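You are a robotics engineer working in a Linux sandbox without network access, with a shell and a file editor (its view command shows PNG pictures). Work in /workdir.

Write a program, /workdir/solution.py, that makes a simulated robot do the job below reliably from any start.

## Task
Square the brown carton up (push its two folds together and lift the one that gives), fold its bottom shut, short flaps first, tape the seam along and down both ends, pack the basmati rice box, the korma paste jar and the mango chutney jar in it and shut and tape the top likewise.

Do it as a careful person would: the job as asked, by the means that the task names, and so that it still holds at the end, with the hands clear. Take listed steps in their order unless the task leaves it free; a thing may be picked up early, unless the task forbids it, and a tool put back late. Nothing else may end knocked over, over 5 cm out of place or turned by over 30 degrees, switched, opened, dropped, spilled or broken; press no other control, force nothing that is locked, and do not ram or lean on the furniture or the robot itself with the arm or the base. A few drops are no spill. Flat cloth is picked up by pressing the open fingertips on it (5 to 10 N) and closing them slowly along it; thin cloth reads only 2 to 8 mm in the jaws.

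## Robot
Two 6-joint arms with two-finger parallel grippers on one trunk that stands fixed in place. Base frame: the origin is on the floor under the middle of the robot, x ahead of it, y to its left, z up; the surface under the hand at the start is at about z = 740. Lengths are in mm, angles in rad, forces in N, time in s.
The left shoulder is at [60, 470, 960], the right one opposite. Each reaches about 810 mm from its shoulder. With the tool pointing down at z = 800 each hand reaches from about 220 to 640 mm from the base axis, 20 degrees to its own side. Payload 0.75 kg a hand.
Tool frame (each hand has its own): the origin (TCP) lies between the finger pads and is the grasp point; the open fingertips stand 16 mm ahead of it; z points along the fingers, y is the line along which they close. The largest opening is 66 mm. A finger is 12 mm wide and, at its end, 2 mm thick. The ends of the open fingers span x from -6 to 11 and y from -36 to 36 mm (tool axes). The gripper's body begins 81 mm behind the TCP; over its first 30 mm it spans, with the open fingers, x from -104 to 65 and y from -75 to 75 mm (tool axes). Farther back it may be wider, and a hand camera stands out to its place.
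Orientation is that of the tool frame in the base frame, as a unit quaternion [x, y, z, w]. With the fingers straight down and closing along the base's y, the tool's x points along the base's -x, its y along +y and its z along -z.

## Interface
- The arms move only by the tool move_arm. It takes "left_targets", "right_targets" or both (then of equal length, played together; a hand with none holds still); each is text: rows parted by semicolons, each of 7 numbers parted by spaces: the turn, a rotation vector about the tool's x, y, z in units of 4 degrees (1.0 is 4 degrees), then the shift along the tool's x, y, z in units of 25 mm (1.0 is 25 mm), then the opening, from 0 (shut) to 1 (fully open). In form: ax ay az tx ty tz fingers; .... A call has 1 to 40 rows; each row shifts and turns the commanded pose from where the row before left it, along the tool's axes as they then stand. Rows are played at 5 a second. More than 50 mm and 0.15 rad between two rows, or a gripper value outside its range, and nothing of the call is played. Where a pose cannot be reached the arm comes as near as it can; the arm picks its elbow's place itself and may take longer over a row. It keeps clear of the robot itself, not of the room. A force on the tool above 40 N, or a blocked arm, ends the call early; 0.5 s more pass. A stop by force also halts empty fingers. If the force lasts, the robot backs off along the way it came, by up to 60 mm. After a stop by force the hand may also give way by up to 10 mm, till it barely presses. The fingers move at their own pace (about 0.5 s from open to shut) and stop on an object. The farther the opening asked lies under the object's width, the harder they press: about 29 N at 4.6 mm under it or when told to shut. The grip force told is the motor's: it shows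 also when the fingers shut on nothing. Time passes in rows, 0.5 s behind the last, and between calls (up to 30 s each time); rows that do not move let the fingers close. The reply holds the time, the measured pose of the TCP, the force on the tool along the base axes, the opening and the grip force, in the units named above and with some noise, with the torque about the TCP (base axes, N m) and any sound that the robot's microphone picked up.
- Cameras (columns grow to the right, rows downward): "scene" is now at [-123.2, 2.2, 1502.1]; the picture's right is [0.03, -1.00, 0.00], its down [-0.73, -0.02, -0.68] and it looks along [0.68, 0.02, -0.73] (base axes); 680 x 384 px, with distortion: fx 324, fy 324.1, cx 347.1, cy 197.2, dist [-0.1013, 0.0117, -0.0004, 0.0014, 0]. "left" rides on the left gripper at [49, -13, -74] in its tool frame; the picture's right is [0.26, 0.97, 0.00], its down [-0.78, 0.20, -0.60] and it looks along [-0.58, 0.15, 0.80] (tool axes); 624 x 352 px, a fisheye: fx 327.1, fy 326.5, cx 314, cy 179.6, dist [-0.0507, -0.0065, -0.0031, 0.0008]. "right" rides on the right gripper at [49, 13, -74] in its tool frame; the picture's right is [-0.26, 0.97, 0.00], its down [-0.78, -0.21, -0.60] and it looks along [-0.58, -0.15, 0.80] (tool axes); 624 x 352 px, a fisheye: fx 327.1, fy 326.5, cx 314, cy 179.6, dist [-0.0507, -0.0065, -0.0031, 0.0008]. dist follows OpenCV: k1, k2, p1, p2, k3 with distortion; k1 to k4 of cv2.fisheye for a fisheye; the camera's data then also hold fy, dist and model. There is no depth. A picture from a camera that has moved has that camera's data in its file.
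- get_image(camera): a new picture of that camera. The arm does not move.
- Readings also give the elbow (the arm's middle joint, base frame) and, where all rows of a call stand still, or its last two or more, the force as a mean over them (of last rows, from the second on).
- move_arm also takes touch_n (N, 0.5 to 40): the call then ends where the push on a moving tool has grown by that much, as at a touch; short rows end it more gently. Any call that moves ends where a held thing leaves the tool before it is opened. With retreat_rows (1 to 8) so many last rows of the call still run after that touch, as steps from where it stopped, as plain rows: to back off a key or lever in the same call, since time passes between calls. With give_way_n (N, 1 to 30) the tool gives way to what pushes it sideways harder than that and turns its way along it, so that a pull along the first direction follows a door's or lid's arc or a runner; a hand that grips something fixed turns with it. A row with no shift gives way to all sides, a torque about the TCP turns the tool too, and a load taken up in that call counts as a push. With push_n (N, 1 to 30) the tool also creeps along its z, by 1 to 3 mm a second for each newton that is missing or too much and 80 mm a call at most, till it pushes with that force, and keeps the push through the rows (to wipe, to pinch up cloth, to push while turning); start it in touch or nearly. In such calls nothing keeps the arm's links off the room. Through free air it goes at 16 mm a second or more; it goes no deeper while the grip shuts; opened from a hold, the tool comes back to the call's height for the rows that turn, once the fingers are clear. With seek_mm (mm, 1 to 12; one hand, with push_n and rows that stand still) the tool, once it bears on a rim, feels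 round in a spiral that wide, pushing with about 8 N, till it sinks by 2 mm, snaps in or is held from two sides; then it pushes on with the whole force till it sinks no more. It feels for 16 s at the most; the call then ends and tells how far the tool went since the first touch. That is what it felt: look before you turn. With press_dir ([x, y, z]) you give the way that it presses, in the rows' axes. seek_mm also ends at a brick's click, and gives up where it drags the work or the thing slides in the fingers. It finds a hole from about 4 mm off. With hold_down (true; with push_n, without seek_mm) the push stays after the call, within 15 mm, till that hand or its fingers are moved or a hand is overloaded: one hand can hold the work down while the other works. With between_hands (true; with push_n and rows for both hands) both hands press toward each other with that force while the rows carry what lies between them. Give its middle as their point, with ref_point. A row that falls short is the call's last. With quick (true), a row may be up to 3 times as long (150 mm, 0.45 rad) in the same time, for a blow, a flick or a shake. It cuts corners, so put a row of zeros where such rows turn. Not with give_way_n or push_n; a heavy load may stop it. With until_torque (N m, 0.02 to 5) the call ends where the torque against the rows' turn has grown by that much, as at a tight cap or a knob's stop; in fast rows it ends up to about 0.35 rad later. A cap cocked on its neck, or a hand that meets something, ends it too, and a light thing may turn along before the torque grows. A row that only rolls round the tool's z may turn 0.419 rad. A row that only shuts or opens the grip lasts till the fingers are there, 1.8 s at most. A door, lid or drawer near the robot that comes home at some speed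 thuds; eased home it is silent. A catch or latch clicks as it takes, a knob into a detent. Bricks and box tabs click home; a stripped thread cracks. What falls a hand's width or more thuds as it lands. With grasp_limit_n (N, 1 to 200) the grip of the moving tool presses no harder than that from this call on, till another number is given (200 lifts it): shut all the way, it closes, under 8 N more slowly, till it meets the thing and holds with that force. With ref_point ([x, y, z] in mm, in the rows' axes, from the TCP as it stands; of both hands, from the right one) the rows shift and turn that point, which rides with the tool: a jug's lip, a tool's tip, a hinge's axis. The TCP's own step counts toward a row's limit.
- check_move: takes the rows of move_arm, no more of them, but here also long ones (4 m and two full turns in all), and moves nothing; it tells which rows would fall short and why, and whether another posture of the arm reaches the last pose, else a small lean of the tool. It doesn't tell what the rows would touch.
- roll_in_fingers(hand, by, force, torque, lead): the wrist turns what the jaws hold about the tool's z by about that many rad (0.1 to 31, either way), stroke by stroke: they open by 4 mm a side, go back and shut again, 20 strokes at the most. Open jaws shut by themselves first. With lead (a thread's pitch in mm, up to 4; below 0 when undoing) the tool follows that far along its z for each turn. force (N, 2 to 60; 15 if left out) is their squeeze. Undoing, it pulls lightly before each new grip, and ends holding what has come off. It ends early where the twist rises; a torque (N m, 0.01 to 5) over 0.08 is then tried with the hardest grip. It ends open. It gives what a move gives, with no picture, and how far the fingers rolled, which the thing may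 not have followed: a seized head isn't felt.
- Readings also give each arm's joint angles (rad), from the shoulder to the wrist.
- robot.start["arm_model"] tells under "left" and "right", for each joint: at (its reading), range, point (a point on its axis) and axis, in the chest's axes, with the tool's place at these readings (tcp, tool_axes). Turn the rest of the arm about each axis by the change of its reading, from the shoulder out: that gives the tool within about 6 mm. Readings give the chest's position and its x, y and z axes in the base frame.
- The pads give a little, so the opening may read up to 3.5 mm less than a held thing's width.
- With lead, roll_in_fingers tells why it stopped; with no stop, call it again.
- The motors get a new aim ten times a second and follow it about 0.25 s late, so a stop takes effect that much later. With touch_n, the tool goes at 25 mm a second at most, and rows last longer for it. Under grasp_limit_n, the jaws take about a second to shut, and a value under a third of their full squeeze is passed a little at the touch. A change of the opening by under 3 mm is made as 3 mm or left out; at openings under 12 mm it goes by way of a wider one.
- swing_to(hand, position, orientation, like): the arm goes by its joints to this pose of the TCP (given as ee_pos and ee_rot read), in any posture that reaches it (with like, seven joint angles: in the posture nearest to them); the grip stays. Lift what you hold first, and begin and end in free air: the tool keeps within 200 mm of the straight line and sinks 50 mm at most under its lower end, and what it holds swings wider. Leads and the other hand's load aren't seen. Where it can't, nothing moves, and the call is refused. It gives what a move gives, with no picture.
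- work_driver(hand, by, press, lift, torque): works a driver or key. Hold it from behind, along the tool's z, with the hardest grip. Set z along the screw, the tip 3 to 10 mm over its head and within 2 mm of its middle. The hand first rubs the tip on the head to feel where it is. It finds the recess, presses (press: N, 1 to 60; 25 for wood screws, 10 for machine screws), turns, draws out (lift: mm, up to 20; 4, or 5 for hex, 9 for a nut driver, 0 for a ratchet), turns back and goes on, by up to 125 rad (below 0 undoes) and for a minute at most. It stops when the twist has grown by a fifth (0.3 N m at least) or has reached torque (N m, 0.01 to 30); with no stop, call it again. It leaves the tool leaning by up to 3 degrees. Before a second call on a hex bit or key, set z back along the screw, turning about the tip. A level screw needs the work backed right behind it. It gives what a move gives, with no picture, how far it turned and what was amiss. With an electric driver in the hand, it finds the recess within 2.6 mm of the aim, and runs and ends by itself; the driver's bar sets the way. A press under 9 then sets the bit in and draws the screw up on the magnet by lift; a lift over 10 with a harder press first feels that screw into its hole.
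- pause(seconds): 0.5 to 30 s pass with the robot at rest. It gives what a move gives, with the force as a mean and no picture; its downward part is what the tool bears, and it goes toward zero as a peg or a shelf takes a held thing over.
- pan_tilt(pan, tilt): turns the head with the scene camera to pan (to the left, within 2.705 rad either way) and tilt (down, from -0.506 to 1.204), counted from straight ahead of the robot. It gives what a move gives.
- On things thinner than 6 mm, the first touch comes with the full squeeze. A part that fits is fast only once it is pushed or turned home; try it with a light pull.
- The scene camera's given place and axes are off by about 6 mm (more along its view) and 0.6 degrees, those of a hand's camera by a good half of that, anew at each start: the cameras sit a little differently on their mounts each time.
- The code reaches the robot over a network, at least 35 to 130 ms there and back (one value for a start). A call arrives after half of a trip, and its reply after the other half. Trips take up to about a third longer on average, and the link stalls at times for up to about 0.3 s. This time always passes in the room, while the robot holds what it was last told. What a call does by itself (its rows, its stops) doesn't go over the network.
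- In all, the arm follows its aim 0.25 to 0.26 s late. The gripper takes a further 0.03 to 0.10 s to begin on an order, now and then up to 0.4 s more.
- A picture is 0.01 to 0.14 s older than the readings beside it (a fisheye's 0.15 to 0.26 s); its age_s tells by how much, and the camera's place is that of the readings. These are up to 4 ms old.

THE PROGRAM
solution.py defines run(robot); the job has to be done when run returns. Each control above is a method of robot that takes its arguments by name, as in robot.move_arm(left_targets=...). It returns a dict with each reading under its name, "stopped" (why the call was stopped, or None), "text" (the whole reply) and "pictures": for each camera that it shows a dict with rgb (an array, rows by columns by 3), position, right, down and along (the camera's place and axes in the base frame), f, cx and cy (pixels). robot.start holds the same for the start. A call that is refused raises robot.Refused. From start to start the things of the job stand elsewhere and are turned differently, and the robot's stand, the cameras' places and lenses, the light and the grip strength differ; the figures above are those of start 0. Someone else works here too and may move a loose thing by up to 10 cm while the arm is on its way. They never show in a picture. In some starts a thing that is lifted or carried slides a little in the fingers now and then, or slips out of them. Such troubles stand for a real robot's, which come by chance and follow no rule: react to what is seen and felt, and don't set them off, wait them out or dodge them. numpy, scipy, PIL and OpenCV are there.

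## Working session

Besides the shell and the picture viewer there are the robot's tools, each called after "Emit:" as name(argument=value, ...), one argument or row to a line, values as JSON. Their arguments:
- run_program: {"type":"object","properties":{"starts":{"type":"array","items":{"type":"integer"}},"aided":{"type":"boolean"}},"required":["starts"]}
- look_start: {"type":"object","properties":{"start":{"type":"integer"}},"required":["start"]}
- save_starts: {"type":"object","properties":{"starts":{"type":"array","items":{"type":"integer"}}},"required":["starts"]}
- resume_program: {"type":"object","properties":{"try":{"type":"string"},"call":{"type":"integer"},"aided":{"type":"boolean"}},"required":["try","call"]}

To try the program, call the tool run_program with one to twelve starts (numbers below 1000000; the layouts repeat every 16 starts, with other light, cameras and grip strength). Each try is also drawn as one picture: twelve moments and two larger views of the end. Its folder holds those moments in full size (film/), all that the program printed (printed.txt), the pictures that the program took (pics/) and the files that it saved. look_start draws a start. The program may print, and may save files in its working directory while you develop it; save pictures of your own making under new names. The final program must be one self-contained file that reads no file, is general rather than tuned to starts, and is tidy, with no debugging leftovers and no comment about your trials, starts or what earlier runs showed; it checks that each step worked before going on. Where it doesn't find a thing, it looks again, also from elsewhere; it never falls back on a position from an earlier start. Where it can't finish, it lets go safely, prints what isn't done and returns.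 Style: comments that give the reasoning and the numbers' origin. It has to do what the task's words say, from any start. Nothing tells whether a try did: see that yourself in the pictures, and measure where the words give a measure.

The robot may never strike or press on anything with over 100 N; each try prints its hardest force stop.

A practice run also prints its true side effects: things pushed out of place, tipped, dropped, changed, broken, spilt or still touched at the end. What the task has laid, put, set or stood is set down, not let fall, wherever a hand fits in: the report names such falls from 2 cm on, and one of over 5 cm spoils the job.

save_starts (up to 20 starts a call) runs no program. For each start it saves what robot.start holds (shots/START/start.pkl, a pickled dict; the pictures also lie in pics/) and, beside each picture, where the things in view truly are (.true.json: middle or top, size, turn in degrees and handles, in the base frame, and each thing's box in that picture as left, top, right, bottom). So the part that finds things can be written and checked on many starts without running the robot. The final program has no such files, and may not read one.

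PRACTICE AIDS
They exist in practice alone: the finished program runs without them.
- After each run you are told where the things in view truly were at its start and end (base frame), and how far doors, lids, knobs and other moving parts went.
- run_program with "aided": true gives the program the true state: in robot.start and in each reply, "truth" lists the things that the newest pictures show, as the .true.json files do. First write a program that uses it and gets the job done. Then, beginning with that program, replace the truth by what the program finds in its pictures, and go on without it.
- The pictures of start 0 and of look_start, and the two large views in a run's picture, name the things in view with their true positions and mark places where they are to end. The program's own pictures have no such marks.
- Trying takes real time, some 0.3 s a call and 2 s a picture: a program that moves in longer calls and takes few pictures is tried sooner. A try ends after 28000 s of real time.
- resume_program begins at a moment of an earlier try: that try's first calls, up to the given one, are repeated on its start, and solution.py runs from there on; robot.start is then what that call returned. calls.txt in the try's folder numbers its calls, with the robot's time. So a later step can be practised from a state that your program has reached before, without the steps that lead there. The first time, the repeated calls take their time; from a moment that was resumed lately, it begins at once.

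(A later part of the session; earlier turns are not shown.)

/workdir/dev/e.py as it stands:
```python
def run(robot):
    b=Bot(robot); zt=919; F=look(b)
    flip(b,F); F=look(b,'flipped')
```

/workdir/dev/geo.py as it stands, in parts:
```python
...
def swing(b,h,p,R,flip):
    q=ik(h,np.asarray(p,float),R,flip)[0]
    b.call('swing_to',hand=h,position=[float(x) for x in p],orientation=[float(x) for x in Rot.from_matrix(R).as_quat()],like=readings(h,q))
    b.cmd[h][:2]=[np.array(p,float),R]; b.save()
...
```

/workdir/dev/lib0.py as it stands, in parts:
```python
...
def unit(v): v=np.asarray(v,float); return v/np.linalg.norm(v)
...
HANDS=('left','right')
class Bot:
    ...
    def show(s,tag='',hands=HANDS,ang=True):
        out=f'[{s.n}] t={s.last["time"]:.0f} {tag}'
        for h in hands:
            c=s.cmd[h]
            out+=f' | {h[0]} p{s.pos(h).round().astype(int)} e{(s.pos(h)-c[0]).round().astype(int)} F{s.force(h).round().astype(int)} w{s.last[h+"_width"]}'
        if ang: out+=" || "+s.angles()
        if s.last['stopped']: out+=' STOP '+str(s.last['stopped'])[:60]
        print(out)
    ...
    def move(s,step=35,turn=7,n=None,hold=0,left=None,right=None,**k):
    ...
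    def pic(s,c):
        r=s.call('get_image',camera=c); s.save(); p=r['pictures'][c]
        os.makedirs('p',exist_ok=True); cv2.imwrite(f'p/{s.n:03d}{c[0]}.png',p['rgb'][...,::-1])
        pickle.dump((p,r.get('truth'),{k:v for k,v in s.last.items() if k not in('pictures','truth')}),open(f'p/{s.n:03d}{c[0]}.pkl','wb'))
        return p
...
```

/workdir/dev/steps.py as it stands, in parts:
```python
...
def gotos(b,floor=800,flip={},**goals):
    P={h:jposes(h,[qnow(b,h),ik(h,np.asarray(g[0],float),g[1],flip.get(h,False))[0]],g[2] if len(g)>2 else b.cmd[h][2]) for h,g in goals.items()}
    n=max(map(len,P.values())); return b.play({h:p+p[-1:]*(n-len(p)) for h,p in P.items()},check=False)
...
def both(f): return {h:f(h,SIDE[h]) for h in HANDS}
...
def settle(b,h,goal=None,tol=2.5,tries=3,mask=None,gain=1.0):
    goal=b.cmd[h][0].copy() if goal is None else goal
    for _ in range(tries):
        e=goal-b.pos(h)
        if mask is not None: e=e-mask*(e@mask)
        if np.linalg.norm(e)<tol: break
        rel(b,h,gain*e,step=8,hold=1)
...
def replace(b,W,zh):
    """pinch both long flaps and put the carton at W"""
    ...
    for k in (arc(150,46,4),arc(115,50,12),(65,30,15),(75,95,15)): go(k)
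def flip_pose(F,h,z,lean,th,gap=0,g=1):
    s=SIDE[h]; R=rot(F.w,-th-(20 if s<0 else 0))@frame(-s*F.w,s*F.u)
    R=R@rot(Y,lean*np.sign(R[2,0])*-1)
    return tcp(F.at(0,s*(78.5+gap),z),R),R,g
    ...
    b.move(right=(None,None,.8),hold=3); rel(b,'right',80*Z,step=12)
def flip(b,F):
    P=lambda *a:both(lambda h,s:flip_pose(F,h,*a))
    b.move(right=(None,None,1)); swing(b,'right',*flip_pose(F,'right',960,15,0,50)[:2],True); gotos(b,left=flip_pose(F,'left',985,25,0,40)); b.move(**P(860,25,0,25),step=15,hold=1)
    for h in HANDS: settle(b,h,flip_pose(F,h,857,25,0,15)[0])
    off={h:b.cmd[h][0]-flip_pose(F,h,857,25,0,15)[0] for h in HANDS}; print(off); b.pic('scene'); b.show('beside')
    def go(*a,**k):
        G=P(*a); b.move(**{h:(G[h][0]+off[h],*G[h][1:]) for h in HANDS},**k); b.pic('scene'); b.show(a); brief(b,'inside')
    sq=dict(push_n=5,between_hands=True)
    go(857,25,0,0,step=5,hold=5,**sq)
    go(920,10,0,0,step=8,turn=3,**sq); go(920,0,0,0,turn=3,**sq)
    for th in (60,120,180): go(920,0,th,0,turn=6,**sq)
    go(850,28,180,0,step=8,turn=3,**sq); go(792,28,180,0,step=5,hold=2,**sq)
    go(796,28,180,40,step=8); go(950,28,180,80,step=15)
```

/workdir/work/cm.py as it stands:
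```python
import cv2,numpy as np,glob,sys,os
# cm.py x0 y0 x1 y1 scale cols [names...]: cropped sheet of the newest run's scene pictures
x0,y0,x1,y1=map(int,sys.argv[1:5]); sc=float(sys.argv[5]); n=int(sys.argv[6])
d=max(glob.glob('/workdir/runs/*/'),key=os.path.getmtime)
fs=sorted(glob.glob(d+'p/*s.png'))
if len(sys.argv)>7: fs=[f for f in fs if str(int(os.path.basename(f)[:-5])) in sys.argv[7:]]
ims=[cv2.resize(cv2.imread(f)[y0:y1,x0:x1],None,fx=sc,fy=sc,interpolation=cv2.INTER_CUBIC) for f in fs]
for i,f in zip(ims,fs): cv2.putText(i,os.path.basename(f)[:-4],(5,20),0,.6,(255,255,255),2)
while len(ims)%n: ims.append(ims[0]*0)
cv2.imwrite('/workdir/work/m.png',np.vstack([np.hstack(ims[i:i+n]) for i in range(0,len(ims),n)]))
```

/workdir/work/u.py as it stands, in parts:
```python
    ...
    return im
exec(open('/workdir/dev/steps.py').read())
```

View /workdir/work/m.png

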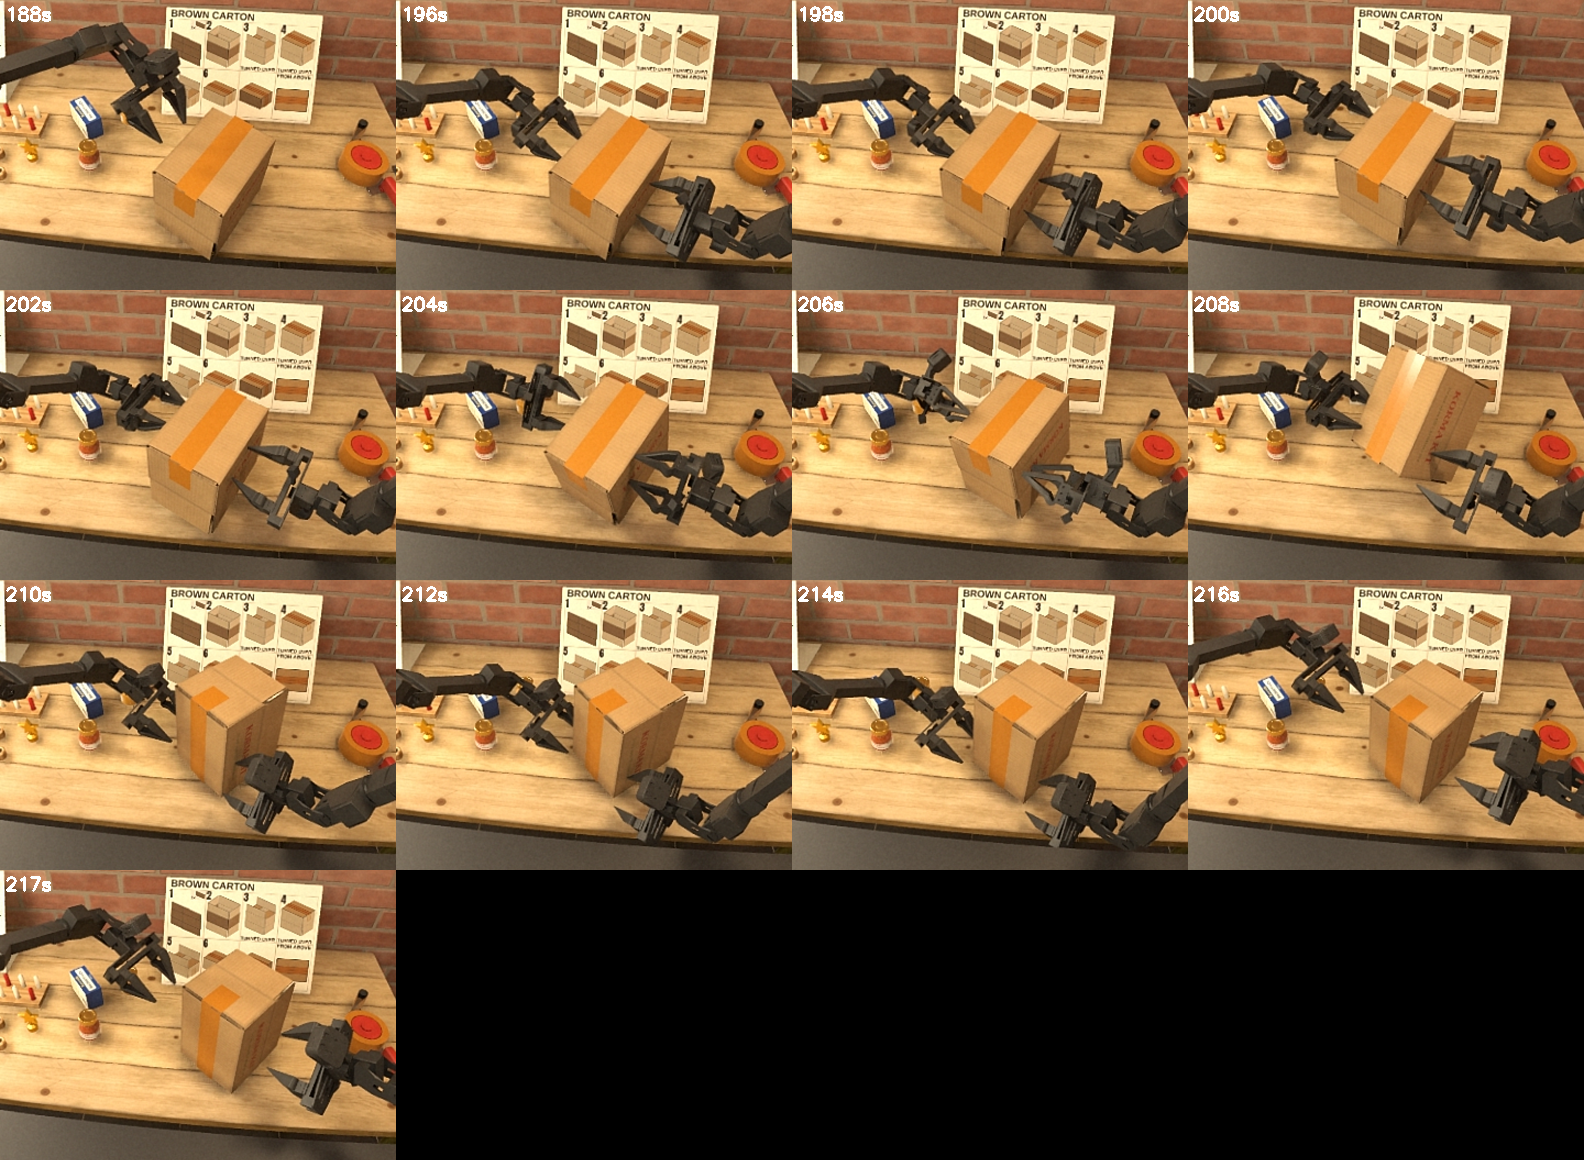

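```bash
cd /workdir; python3 - <<'E'
s=open('dev/steps.py').read()
s=s[:s.index('def flip(b,F)')]
s=s.replace("def flip_pose(F,h,z,lean,th,gap=0,g=1)","def flip_pose(F,h,z,lean,th,gap=0,g=0)")
s+='''def tilt_of(b):
    T=b.T; d=np.array(T['inside']['top']); c=(np.array(T['left wall']['centre'])+T['right wall']['centre'])/2; e=np.array(T['left wall']['centre'])-T['right wall']['centre']
    print('      mid',c,'up',unit(d-c).round(2)*100,'u',unit(e).round(2)*100,'fresh' if {'inside','left wall','right wall'}<=set(b.fresh) else b.fresh)
def flip(b,F):
    P=lambda *a:both(lambda h,s:flip_pose(F,h,*a))
    b.move(right=(None,None,0)); swing(b,'right',*flip_pose(F,'right',960,15,0,50)[:2],True); gotos(b,left=flip_pose(F,'left',985,25,0,40)); b.move(**P(860,25,0,25),step=15,hold=1)
    for h in HANDS: settle(b,h,flip_pose(F,h,852,25,0,15)[0])
    off={h:b.cmd[h][0]-flip_pose(F,h,852,25,0,15)[0] for h in HANDS}; print(off,b.n)
    def go(*a,**k):
        G=P(*a); b.move(**{h:(G[h][0]+off[h],*G[h][1:]) for h in HANDS},**k); b.pic('scene'); b.show(a,ang=False); tilt_of(b)
    sq=dict(push_n=9,between_hands=True)
    go(852,25,0,-5,step=5,hold=10,**sq)
    go(900,25,0,-5,step=5,**sq); go(945,0,0,-5,turn=3,**sq)
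    for th in (60,120,180): go(945,0,th,-5,turn=6,**sq)
    go(860,28,180,-5,step=8,turn=3,**sq); go(800,28,180,-5,step=5,hold=2,**sq)
    go(804,28,180,50,step=8); go(950,28,180,80,step=15)
'''
open('dev/steps.py','w').write(s)
E
./mk dev/e.py 068 187
```

```text
(no output)
```

Emit:
resume_program(
  try="068_start10",
  call=187,
  aided=true,
)

```text
start 10: the program ran to its end; ended at 339 s after 29 calls; force stops 3, the hardest at 46 N; side effects: none; picture: runs/070_start10/film.png
truly, at the start (base frame, mm): brown carton middle [445.0, -55.0, 742.0], turned -90.0 degrees; basmati rice box middle [572.0, 280.0, 773.0], turned 40.0 degrees; brown carton inside top [400.0, -55.0, 818.0], turned -90.0 degrees; korma paste jar middle [610.0, 165.0, 773.0], turned 123.0 degrees; mango chutney jar middle [447.0, 241.0, 773.0], turned -113.0 degrees; brown carton left bottom flap middle [360.0, -20.0, 748.0], turned to 0.0 degrees (shut 90.0, open 0.0); brown carton front bottom flap middle [356.0, -55.0, 742.0], turned to 0.0 degrees (shut 90.0, open 0.0); lid middle [447.0, 241.0, 802.0], turned -113.0 degrees; brown carton left wall middle [445.0, -20.0, 748.0], turned to 2.0 degrees (shut 90.0, open 0.0); brown carton back bottom flap middle [356.0, -205.0, 751.0], turned to 0.0 degrees (shut 90.0, open 0.0); brown carton back wall middle [445.0, -205.0, 751.0], turned to 178.0 degrees (shut 90.0, open 0.0); brown carton left top flap middle [530.0, -20.0, 748.0], turned to 0.0 degrees (shut 90.0, open 0.0); brown carton front top flap middle [534.0, -55.0, 742.0], turned to 0.0 degrees (shut 90.0, open 0.0); gold star middle [445.0, 395.0, 777.0], turned -90.0 degrees; brown carton back top flap middle [534.0, -205.0, 751.0], turned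 to 0.0 degrees (shut 90.0, open 0.0); wooden bead middle [380.0, 456.0, 752.0], turned 90.0 degrees
truly, at the end (base frame, mm): brown carton middle [353.0, -121.0, 866.0], turned -64.0 degrees; basmati rice box middle [572.0, 280.0, 773.0], turned 40.0 degrees; brown carton inside top [422.0, -87.0, 911.0], turned -64.0 degrees; korma paste jar middle [610.0, 165.0, 773.0], turned 123.0 degrees; mango chutney jar middle [447.0, 241.0, 773.0], turned -113.0 degrees; brown carton left bottom flap middle [390.0, -23.0, 913.0], turned to 89.7 degrees (shut 90.0, open 0.0); brown carton left wall middle [374.0, 11.0, 866.0], turned to 88.6 degrees (shut 90.0, open 0.0); brown carton front bottom flap middle [387.0, -104.0, 918.0], turned to 88.9 degrees (shut 90.0, open 0.0); brown carton back bottom flap middle [458.0, -73.0, 917.0], turned to 89.1 degrees (shut 90.0, open 0.0); brown carton back wall middle [492.0, -57.0, 866.0], turned to 91.4 degrees (shut 90.0, open 0.0); brown carton left top flap middle [373.0, 12.0, 781.0], turned to -1.4 degrees (shut 90.0, open 0.0); lid middle [447.0, 241.0, 802.0], turned -113.0 degrees; brown carton front top flap middle [351.0, -123.0, 778.0], turned to -3.9 degrees (shut 90.0, open 0.0); lid middle [610.0, 165.0, 802.0], turned 123.0 degrees; brown carton back top flap middle [488.0, -59.0, 778.0], turned to 7.8 degrees (shut 90.0, open 0.0); brown carton right wall middle [472.0, -189.0, 866.0], turned to 88.6 degrees (shut 90.0, open 0.0)
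truly, parts that move: brown carton left bottom flap turns from 90 (shut) to 0 (open) degrees: 0 at the start, 0 to 89.7 on the way, 89.7 at the end; brown carton front bottom flap turns from 90 (shut) to 0 (open) degrees: 0 at the start, 0 to 88.9 on the way, 88.9 at the end; brown carton left wall turns from 90 (shut) to 0 (open) degrees: 2 at the start, 2 to 88.7 on the way, 88.6 at the end; brown carton back bottom flap turns from 90 (shut) to 0 (open) degrees: 0 at the start, 0 to 89.1 on the way, 89.1 at the end; brown carton back wall turns from 90 (shut) to 0 (open) degrees: 178 at the start, 91.3 to 178 on the way, 91.4 at the end; brown carton left top flap turns from 90 (shut) to 0 (open) degrees: 0 at the start, -1.5 to 0 on the way, -1.4 at the end; brown carton front top flap turns from 90 (shut) to 0 (open) degrees: 0 at the start, -8.6 to 1.9 on the way, -3.9 at the end; brown carton back top flap turns from 90 (shut) to 0 (open) degrees: 0 at the start, -0.1 to 18.9 on the way, 7.8 at the end
```

```bash
cd /workdir; cat $(ls -dt runs/*/ | head -1)log.txt | cut -c1-190; python3 work/cm.py 240 120 560 384 1.1 4
```

```text
    c[361. -59.] psi58.9 bbf=89 btf=2 fbf=89 ftf=1 lbf=90 ltf=-1 lw=89 rtf=1 rw=89
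{'left': array([ 2.9, -2.8, -0.8]), 'right': array([2.9, 3.9, 4.6])} 195
[197] t=312 (852, 25, 0, -5) | l p[435  29 858] e[26 16  0] F[-1 13  3] w0.0 | r p[ 314 -119  852] e[ -2  10 -11] F[-12 -15   4] w0.0
      mid [368.5 -38.5 866. ] up [ -3.   1. 100.] u [-68.  73.   0.] fresh
[199] t=315 (900, 25, 0, -5) | l p[446  29 890] e[ 36  15 -16] F[15  7 -6] w0.0 | r p[ 311 -101  883] e[ -5  28 -28] F[-14 -12 -12] w0.0
      mid [376.  -34.5 875.5] up [ -2.  -3. 100.] u [-56.  83.   6.] fresh
[201] t=318 (945, 0, 0, -5) | l p[446  16 948] e[36  1  4] F[15  6  3] w0.0 | r p[302 -72 938] e[-16  59 -12] F[-19  -8   5] w0.0
      mid [366.5 -24.  938. ] up [  3. -25.  97.] u [-31.  91.  28.] fresh
[203] t=319 (945, 0, 60, -5) | l p[450  16 951] e[0 0 0] F[-3  2  0] w0.0 | r p[301 -72 932] e[0 0 0] F[ 1  0 -2] w0.0 STOP stopped in row 6 (left hand): the arm was blocked; the comma
      mid [376.  -17.5 871.5] up [  0.  -1. 100.] u [-33.  94.   5.] fresh
[205] t=323 (945, 0, 120, -5) | l p[397 -11 957] e[-13 -26  12] F[ 1 10 11] w0.0 | r p[355 -94 949] e[38 37 -1] F[ -8 -10   4] w0.0
      mid [378. -44. 868.] up [  0.   5. 100.] u [-47.  89.   0.] fresh
[207] t=326 (945, 0, 180, -5) | l p[381 -45 980] e[-30 -60  36] F[-8 16 23] w0.0 | r p[365 -66 955] e[48 66  5] F[-6 -9  6] w0.0
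      mid [405.5 -94.5 866. ] up [ -3.   3. 100.] u [-47.  88.   0.] fresh
[209] t=329 (860, 28, 180, -5) | l p[394 -51 951] e[0 0 0] F[ 5 -2  6] w0.0 | r p[391 -58 943] e[0 0 0] F[3 4 3] w0.0 STOP stopped in row 10 (left hand): the force on the tool passed 
      mid [424. -86. 865.] up [  0.   5. 100.] u [-47.  89.   0.] fresh
[211] t=332 (800, 28, 180, -5) | l p[400 -50 949] e[0 0 0] F[-1  2  5] w0.0 | r p[395 -58 944] e[0 0 0] F[1 0 2] w0.0 STOP stopped in row 15 (left hand): the force on the tool passed 
      mid [428. -84. 864.] up [  0.   4. 100.] u [-47.  89.   0.] fresh
[213] t=336 (804, 28, 180, 50) | l p[395 -29 934] e[0 0 0] F[-5  5  0] w0.0 | r p[350 -97 933] e[0 0 0] F[-1 -2  0] w0.0 STOP stopped in row 16 (right hand): the force on the tool passed
      mid [417.5 -91.5 867. ] up [ -3.   3. 100.] u [-44.  90.   0.] fresh
[215] t=339 (950, 28, 180, 80) | l p[453  87 945] e[  0   1 -12] F[ 2 -2 -6] w0.0 | r p[ 275 -199  963] e[2 2 1] F[ 4  8 -4] w0.0
      mid [423. -89. 866.] up [ -2.   4. 100.] u [-44.  90.   0.] fresh
   flipped c[423. -89.] psi26.1 bbf=89 btf=8 fbf=89 ftf=-4 lbf=90 ltf=-1 lw=89 rw=89
```

View /workdir/work/m.png

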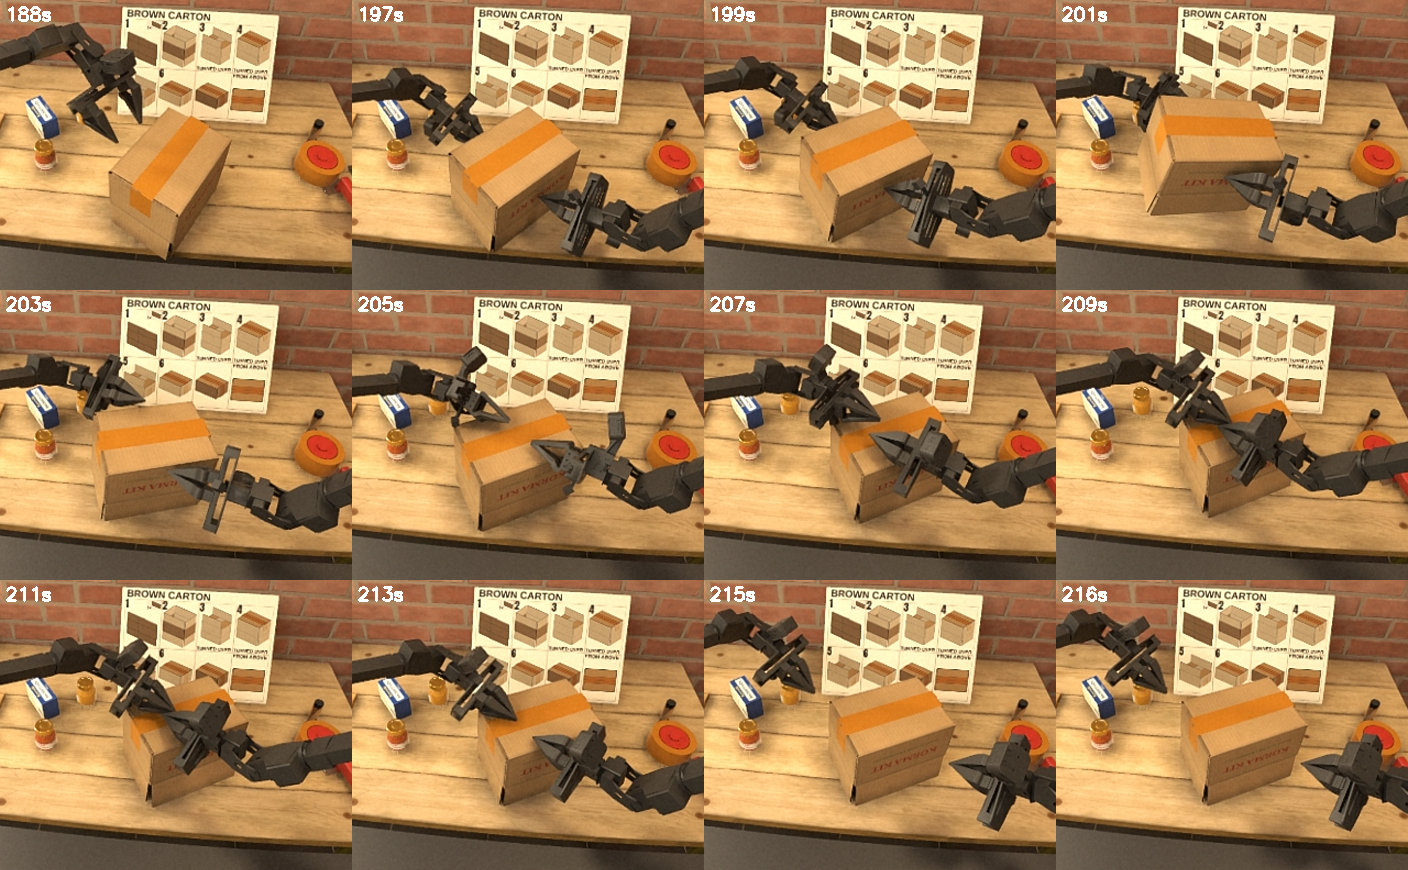

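```bash
cd /workdir; cat dev/lib0.py; cat dev/geo.py
```

```text
import numpy as np, os, json, pickle, cv2, re
from scipy.spatial.transform import Rotation as Rot
np.set_printoptions(precision=1, suppress=True, linewidth=200)
def V(*a): return np.array(a, float)
def unit(v): v=np.asarray(v,float); return v/np.linalg.norm(v)
def rot(axis,deg): return Rot.from_rotvec(unit(axis)*np.radians(deg)).as_matrix()
def frame(z,y):
    z=unit(z); y=np.asarray(y,float); y=unit(y-z*(y@z)); return np.column_stack([np.cross(y,z),y,z])
X,Y,Z=np.eye(3)
DOWN=frame([0,0,-1],[0,1,0])
HANDS=('left','right')
class Bot:
    def __init__(s,robot):
        s.r=robot; s.last=robot.start; s.n=0; s.mem={}
        if RESUME: s.__dict__.update(pickle.load(open(f'/workdir/runs/{RESUME[0]}/state/{RESUME[1]}.pkl','rb')))
        else: s.cmd={h:[s.pos(h),s.ori(h),min(1,s.last[h+'_width']/66)] for h in HANDS}
        s.T=getattr(s,'T',{}); s.upd(robot.start)
    def upd(s,r):
        for t in r.get('truth',[]): s.T[t['name'].replace('brown carton ','')]=t
        s.fresh=[t['name'].replace('brown carton ','') for t in r.get('truth',[])]
    def pos(s,h): return np.array(s.last[h+'_ee_pos'])
    def ori(s,h): return Rot.from_quat(s.last[h+'_ee_rot']).as_matrix()
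    def force(s,h): return np.array(s.last.get(h+"_mean force",s.last[h+"_contact_force"]))
    def call(s,name,**k):
        r=getattr(s.r,name)(**k); s.n+=1; s.upd(r)
        if 'left_ee_pos' in r: s.last=r
        for l in r['text'].split('\n'):
            if not l.startswith(('time','left_','right_','chest','head pan','taken','stops so far','stopped in','left joints allow','right joints allow')): print('    >>',l[:300])
        return r
    def save(s):
        os.makedirs('state',exist_ok=True)
        pickle.dump({'cmd':s.cmd,'n':s.n,'mem':s.mem,'T':s.T,'last':{k:v for k,v in s.last.items() if k!='pictures'}},open(f'state/{s.n}.pkl','wb'))
    def angles(s):
        return " ".join("".join(w[0] for w in k.split())+f"={s.T[k]["now"]:.0f}" for k in sorted(s.fresh) if "now" in s.T[k] and abs(s.T[k]["now"])>0.5 and k!="back wall")
    def show(s,tag='',hands=HANDS,ang=True):
        out=f'[{s.n}] t={s.last["time"]:.0f} {tag}'
        for h in hands:
            c=s.cmd[h]
            out+=f' | {h[0]} p{s.pos(h).round().astype(int)} e{(s.pos(h)-c[0]).round().astype(int)} F{s.force(h).round().astype(int)} w{s.last[h+"_width"]}'
        if ang: out+=" || "+s.angles()
        if s.last['stopped']: out+=' STOP '+str(s.last['stopped'])[:60]
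        print(out)
    def rows(s,h,poses):
        p,R,g=s.cmd[h]; out=[]
        for q,Q,gg in poses:
            a=np.degrees(Rot.from_matrix(R.T@Q).as_rotvec())/4; t=R.T@(q-p)/25
            out.append(' '.join(f'{x:.4f}' for x in(*a,*t,gg))); p,R=q,Q
        return ';'.join(out)
    def play(s,plans,check=True,**k):
        n=len(next(iter(plans.values())))
        for h,p in plans.items():
            bad=limits(h,[s.cmd[h]]+p,s.last[h+'_joint angles'][5]<0)
            if bad and check: raise RuntimeError(f'{h} path: {bad}')
        for i in range(0,n,40):
            r=s.call('move_arm',**{h+'_targets':s.rows(h,p[i:i+40]) for h,p in plans.items()},**k)
            st=r['stopped']
            if 'out of reach' in r['text'] or 'clear of' in r['text']:
                for h in plans: s.cmd[h]=[s.pos(h),s.ori(h),s.cmd[h][2]]
                s.save(); raise RuntimeError('fell short')
            for h,p in plans.items():
                p=[s.cmd[h]]+p[i:i+40]
                if not st: s.cmd[h]=list(p[-1]); continue
                m=re.search(r'row (\d+)',st); j=min(int(m.group(1)),len(p)-1) if m else len(p)-1
                if 'measured one' in st: s.cmd[h]=[s.pos(h),s.ori(h),p[j][2]]
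                else:
                    d=p[j][0]-p[j-1][0]; d=d/max(1e-9,np.linalg.norm(d))
                    s.cmd[h]=[p[j][0]+d*((s.pos(h)-p[j][0])@d),p[j][1],p[j][2]]
            if st: break
            s.save()
        s.save(); return r
    def move(s,step=35,turn=7,n=None,hold=0,left=None,right=None,**k):
        goals={h:g for h,g in(('left',left),('right',right)) if g is not None}; N=1
        for h,g in goals.items():
            g=[c if x is None else x for x,c in zip(list(g)+[None]*3,s.cmd[h])]; g[0]=np.asarray(g[0],float); goals[h]=g
            N=max(N,np.linalg.norm(g[0]-s.cmd[h][0])/step,np.degrees(Rot.from_matrix(s.cmd[h][1].T@g[1]).magnitude())/turn)
        N=n or int(np.ceil(N)); plans={}
        for h,g in goals.items():
            p,R,_=s.cmd[h]; w=Rot.from_matrix(R.T@g[1]).as_rotvec()
            plans[h]=[(p+(g[0]-p)*t,R@Rot.from_rotvec(w*t).as_matrix(),g[2]) for t in np.r_[np.arange(1,N+1)/N,np.ones(hold)]]
        return s.play(plans,**k)
    def pic(s,c):
        r=s.call('get_image',camera=c); s.save(); p=r['pictures'][c]
        os.makedirs('p',exist_ok=True); cv2.imwrite(f'p/{s.n:03d}{c[0]}.png',p['rgb'][...,::-1])
        pickle.dump((p,r.get('truth'),{k:v for k,v in s.last.items() if k not in('pictures','truth')}),open(f'p/{s.n:03d}{c[0]}.pkl','wb'))
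        return p
    def head(s,pan,tilt): s.call('pan_tilt',pan=pan,tilt=tilt); s.save()
def tcp(tip,R): return tip-16*R[:,2]
def touch(b,h,d,n=7,step=4):
    r=b.move(**{h:(b.cmd[h][0]+np.asarray(d,float),)},step=step,touch_n=n); return bool(r['stopped'])
def rel(b,h,d,**k): return b.move(**{h:(b.cmd[h][0]+np.asarray(d,float),)},**k)
def sync(b,h,p=None,R=None):
    p=b.pos(h) if p is None else p; R=b.ori(h) if R is None else R
    b.call('swing_to',hand=h,position=[float(x) for x in p],orientation=[float(x) for x in Rot.from_matrix(R).as_quat()],like=list(b.last[h+'_joint angles']))
    b.cmd[h][:2]=[np.array(p,float),R]; b.save()
def brief(b,*names):
    for n in names:
        t=b.T.get(n if n!='carton' else 'brown carton')
        if t: print('     ',n,'' if (n if n!='carton' else 'brown carton') in b.fresh else '(old)',{k:v for k,v in t.items() if k in('centre','top','yaw','tilt','axis','pivot','now','handles')})
class Cam:
    def __init__(s,p):
        s.p=np.array(p['position'],float); R=np.column_stack([p['right'],p['down'],p['along']]); u,_,vt=np.linalg.svd(R); s.R=u@vt
        s.f=V(p['f'],p['fy']); s.c=V(p['cx'],p['cy']); s.k=np.array(p['dist']); s.fish=p['model']=='fisheye'; s.rgb=p.get('rgb')
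    def proj(s,P):
        q=(np.asarray(P,float)-s.p)@s.R; x,y,z=q[...,0],q[...,1],q[...,2]; k=s.k
        if s.fish:
            r=np.hypot(x,y)+1e-9; t=np.arctan2(r,z); d=t*(1+k[0]*t**2+k[1]*t**4+k[2]*t**6+k[3]*t**8)/r; u,v=x*d,y*d
        else:
            x,y=x/z,y/z; r=x*x+y*y; d=1+k[0]*r+k[1]*r*r+k[4]*r**3
            u=x*d+2*k[2]*x*y+k[3]*(r+2*x*x); v=y*d+k[2]*(r+2*y*y)+2*k[3]*x*y
        return np.stack([u,v],-1)*s.f+s.c
    def ray(s,uv):
        uv=np.asarray(uv,float); K=np.array([[s.f[0],0,s.c[0]],[0,s.f[1],s.c[1]],[0,0,1]]); a=uv.reshape(-1,1,2)
        n=(cv2.fisheye.undistortPoints(a,K,s.k) if s.fish else cv2.undistortPoints(a,K,s.k)).reshape(uv.shape)
        d=np.concatenate([n,np.ones(n.shape[:-1]+(1,))],-1)@s.R.T; return d/np.linalg.norm(d,axis=-1,keepdims=True)
    def at(s,uv,z):
        d=s.ray(uv); return s.p+d*((z-s.p[2])/d[...,2:])
UP,FORE,HAND=305.9,300.0,199.7
def ik(h,p,R,flip=False):
    """returns waist, shoulder, elbow, roll, pitch, twist (deg) + elbow pos; None if out of reach"""
    S=V(60,470 if h=='left' else -470,960); W=p-HAND*R[:,2]; d=W-S; r=np.hypot(*d[:2]); L=np.linalg.norm(d)
    if L>UP+FORE-3: return None
    az=np.arctan2(d[1],d[0]); e=V(np.cos(az),np.sin(az),0); side=np.cross(Z,e)
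    a=np.arctan2(d[2],r)+np.arccos((UP**2+L*L-FORE**2)/(2*UP*L)); E=S+UP*(e*np.cos(a)+Z*np.sin(a)); f=(W-E)/FORE
    sh=np.pi/2-a-np.arctan2(60,300); el=np.pi/2-np.arctan2(f[2],f@e)-sh
    up=np.cross(f,side); z=R[:,2]; pitch=np.arccos(np.clip(f@z,-1,1)); roll=np.arctan2(z@side,-(z@up))
    if flip: pitch=-pitch; roll=roll-np.pi*np.sign(roll)
    ax=side*np.cos(roll)+up*np.sin(roll); tw=np.arctan2(np.cross(ax,R[:,1])@z,ax@R[:,1])
    return np.degrees([az,sh,el,roll,pitch,tw]),E

LO=V(-170,-102,4,-172,-103,-172); HI=V(170,68,176,172,124,172)
def limits(h,poses,flip=False):
    prev=None
    for i,(p,R,*_) in enumerate(poses):
        q=ik(h,p,R,flip)
        if q is None: return f'row {i} too far {p}'
        q=q[0]
        if prev is not None: q=prev+(q-prev+180)%360-180
        if i and ((q<LO)|(q>HI)).any(): return f'row {i} joints {q}'
        if prev is not None and np.abs(q-prev).max()>45: return f'row {i} jump {prev} {q}'
        prev=q
def gunR(phi,s=Y,n=-Z):
    gx=np.cos(np.radians(phi))*n+np.sin(np.radians(phi))*s; gy=np.sin(np.radians(phi))*n-np.cos(np.radians(phi))*s
    return np.column_stack([-gx,gy,np.cross(-gx,gy)])
def readings(h,q):
    q=np.radians(q); s=-1 if h=='left' else 1
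    return [float(x) for x in (s*q[0],q[1],0,q[2],s*q[3],q[4],s*q[5])]
def swing(b,h,p,R,flip):
    q=ik(h,np.asarray(p,float),R,flip)[0]
    b.call('swing_to',hand=h,position=[float(x) for x in p],orientation=[float(x) for x in Rot.from_matrix(R).as_quat()],like=readings(h,q))
    b.cmd[h][:2]=[np.array(p,float),R]; b.save()
def fk(h,q):
    az,sh,el,roll,pitch,tw=np.radians(q); S=V(60,470 if h=='left' else -470,960)
    e=V(np.cos(az),np.sin(az),0); side=np.cross(Z,e); a=np.pi/2-sh-np.arctan2(60,300); c=np.pi/2-el-sh
    E=S+UP*(e*np.cos(a)+Z*np.sin(a)); f=e*np.cos(c)+Z*np.sin(c); W=E+FORE*f; up=np.cross(f,side)
    z=f*np.cos(pitch)+(side*np.sin(roll)-up*np.cos(roll))*np.sin(pitch); ax=side*np.cos(roll)+up*np.sin(roll)
    y=ax*np.cos(tw)+np.cross(z,ax)*np.sin(tw)
    return W+HAND*z,np.column_stack([np.cross(y,z),y,z])
def qnow(b,h):
    j=np.degrees(b.last[h+'_joint angles']); s=-1 if h=='left' else 1
    m=V(s*j[0],j[1],j[3],s*j[4],j[5],s*j[6]); q=ik(h,*b.cmd[h][:2],m[4]<0)[0]
    return m+(q-m+180)%360-180
def jposes(h,qs,g,step=35,turn=7):
    out=[]
    for q0,q1 in zip(qs,qs[1:]):
        n=2
        while True:
            P=[fk(h,q0+(q1-q0)*t) for t in np.linspace(0,1,n+1)]
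            if all(np.linalg.norm(a[0]-c[0])<step and np.degrees(Rot.from_matrix(a[1].T@c[1]).magnitude())<turn for a,c in zip(P,P[1:])) and np.abs(q1-q0).max()/n<12: break
            n+=max(1,n//5)
        out+=[(p,R,g) for p,R in P[1:]]
    return out
def jmove(b,h,*qs,pts=(V(0,0,16),),hold=0,floor=800):
    P=jposes(h,[qnow(b,h)]+[np.array(q,float) for q in qs],b.cmd[h][2]); low=min((p+R@x)[2] for p,R,_ in P for x in pts)
    if low<floor: raise RuntimeError(f'jmove too low {low}')
    return b.play({h:P+P[-1:]*hold},check=False)
def best(h,p,R,b):
    """R or R turned half round, whichever is nearer in twist"""
    q=qnow(b,h); return min((R,R@rot(Z,180)),key=lambda Q:abs(ik(h,p,Q)[0][5]-q[5]))
def goto(b,h,p,R,flip=False,**k):
    return jmove(b,h,ik(h,np.asarray(p,float),R,flip)[0],**k)
def cframe(T):
    l=np.array(T['left wall']['centre']); r=np.array(T['right wall']['centre']); u=unit((l-r)*[1,1,0]); return (l+r)/2*[1,1,0],u,np.cross(u,Z)
def sd(a): return np.sin(np.radians(a))
def cd(a): return np.cos(np.radians(a))
def iframe(T):
    t=T['inside']; u=V(cd(t['yaw']),sd(t['yaw']),0); u*=np.sign(u[1]); return np.array(t['top'])*[1,1,0],u,np.cross(u,Z)
CAM={'left':(V(49,-13,-74),unit([-.58,.15,.8])),'right':(V(49,13,-74),unit([-.58,-.15,.8]))}
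def aim(h,eye,target,xhint):
    """tool pose that puts the hand camera at eye, looking at target, tool x toward xhint"""
    o,a=CAM[h]; d=unit(np.asarray(target,float)-eye)
    A=frame(a,np.cross(a,X)); B=frame(d,np.cross(d,xhint)); R=B@A.T
    return np.asarray(eye,float)-R@o,R
RO=V(-185,-45,0)
def gun(b,c,u,w):
    g=b.T['red tape gun']; C=np.array(g['centre']); H=np.array(g['handles'][0]); d=H-C
    ang=np.degrees(np.arctan2(-(d@u),d[2]))+np.degrees(np.arctan2(17,93))
    gx=-Z*cd(ang)+u*sd(ang); gy=-Z*sd(ang)-u*cd(ang); r=C+138*gx-55*gy-c
    print('      phi %.0f roller u%.0f w%.0f z%.0f'%(ang,r@u,r@w,r[2]),[k for k in b.fresh if 'tape' in k and 'gun' not in k], b.T['inside']['top'],b.T['inside']['yaw'])
```

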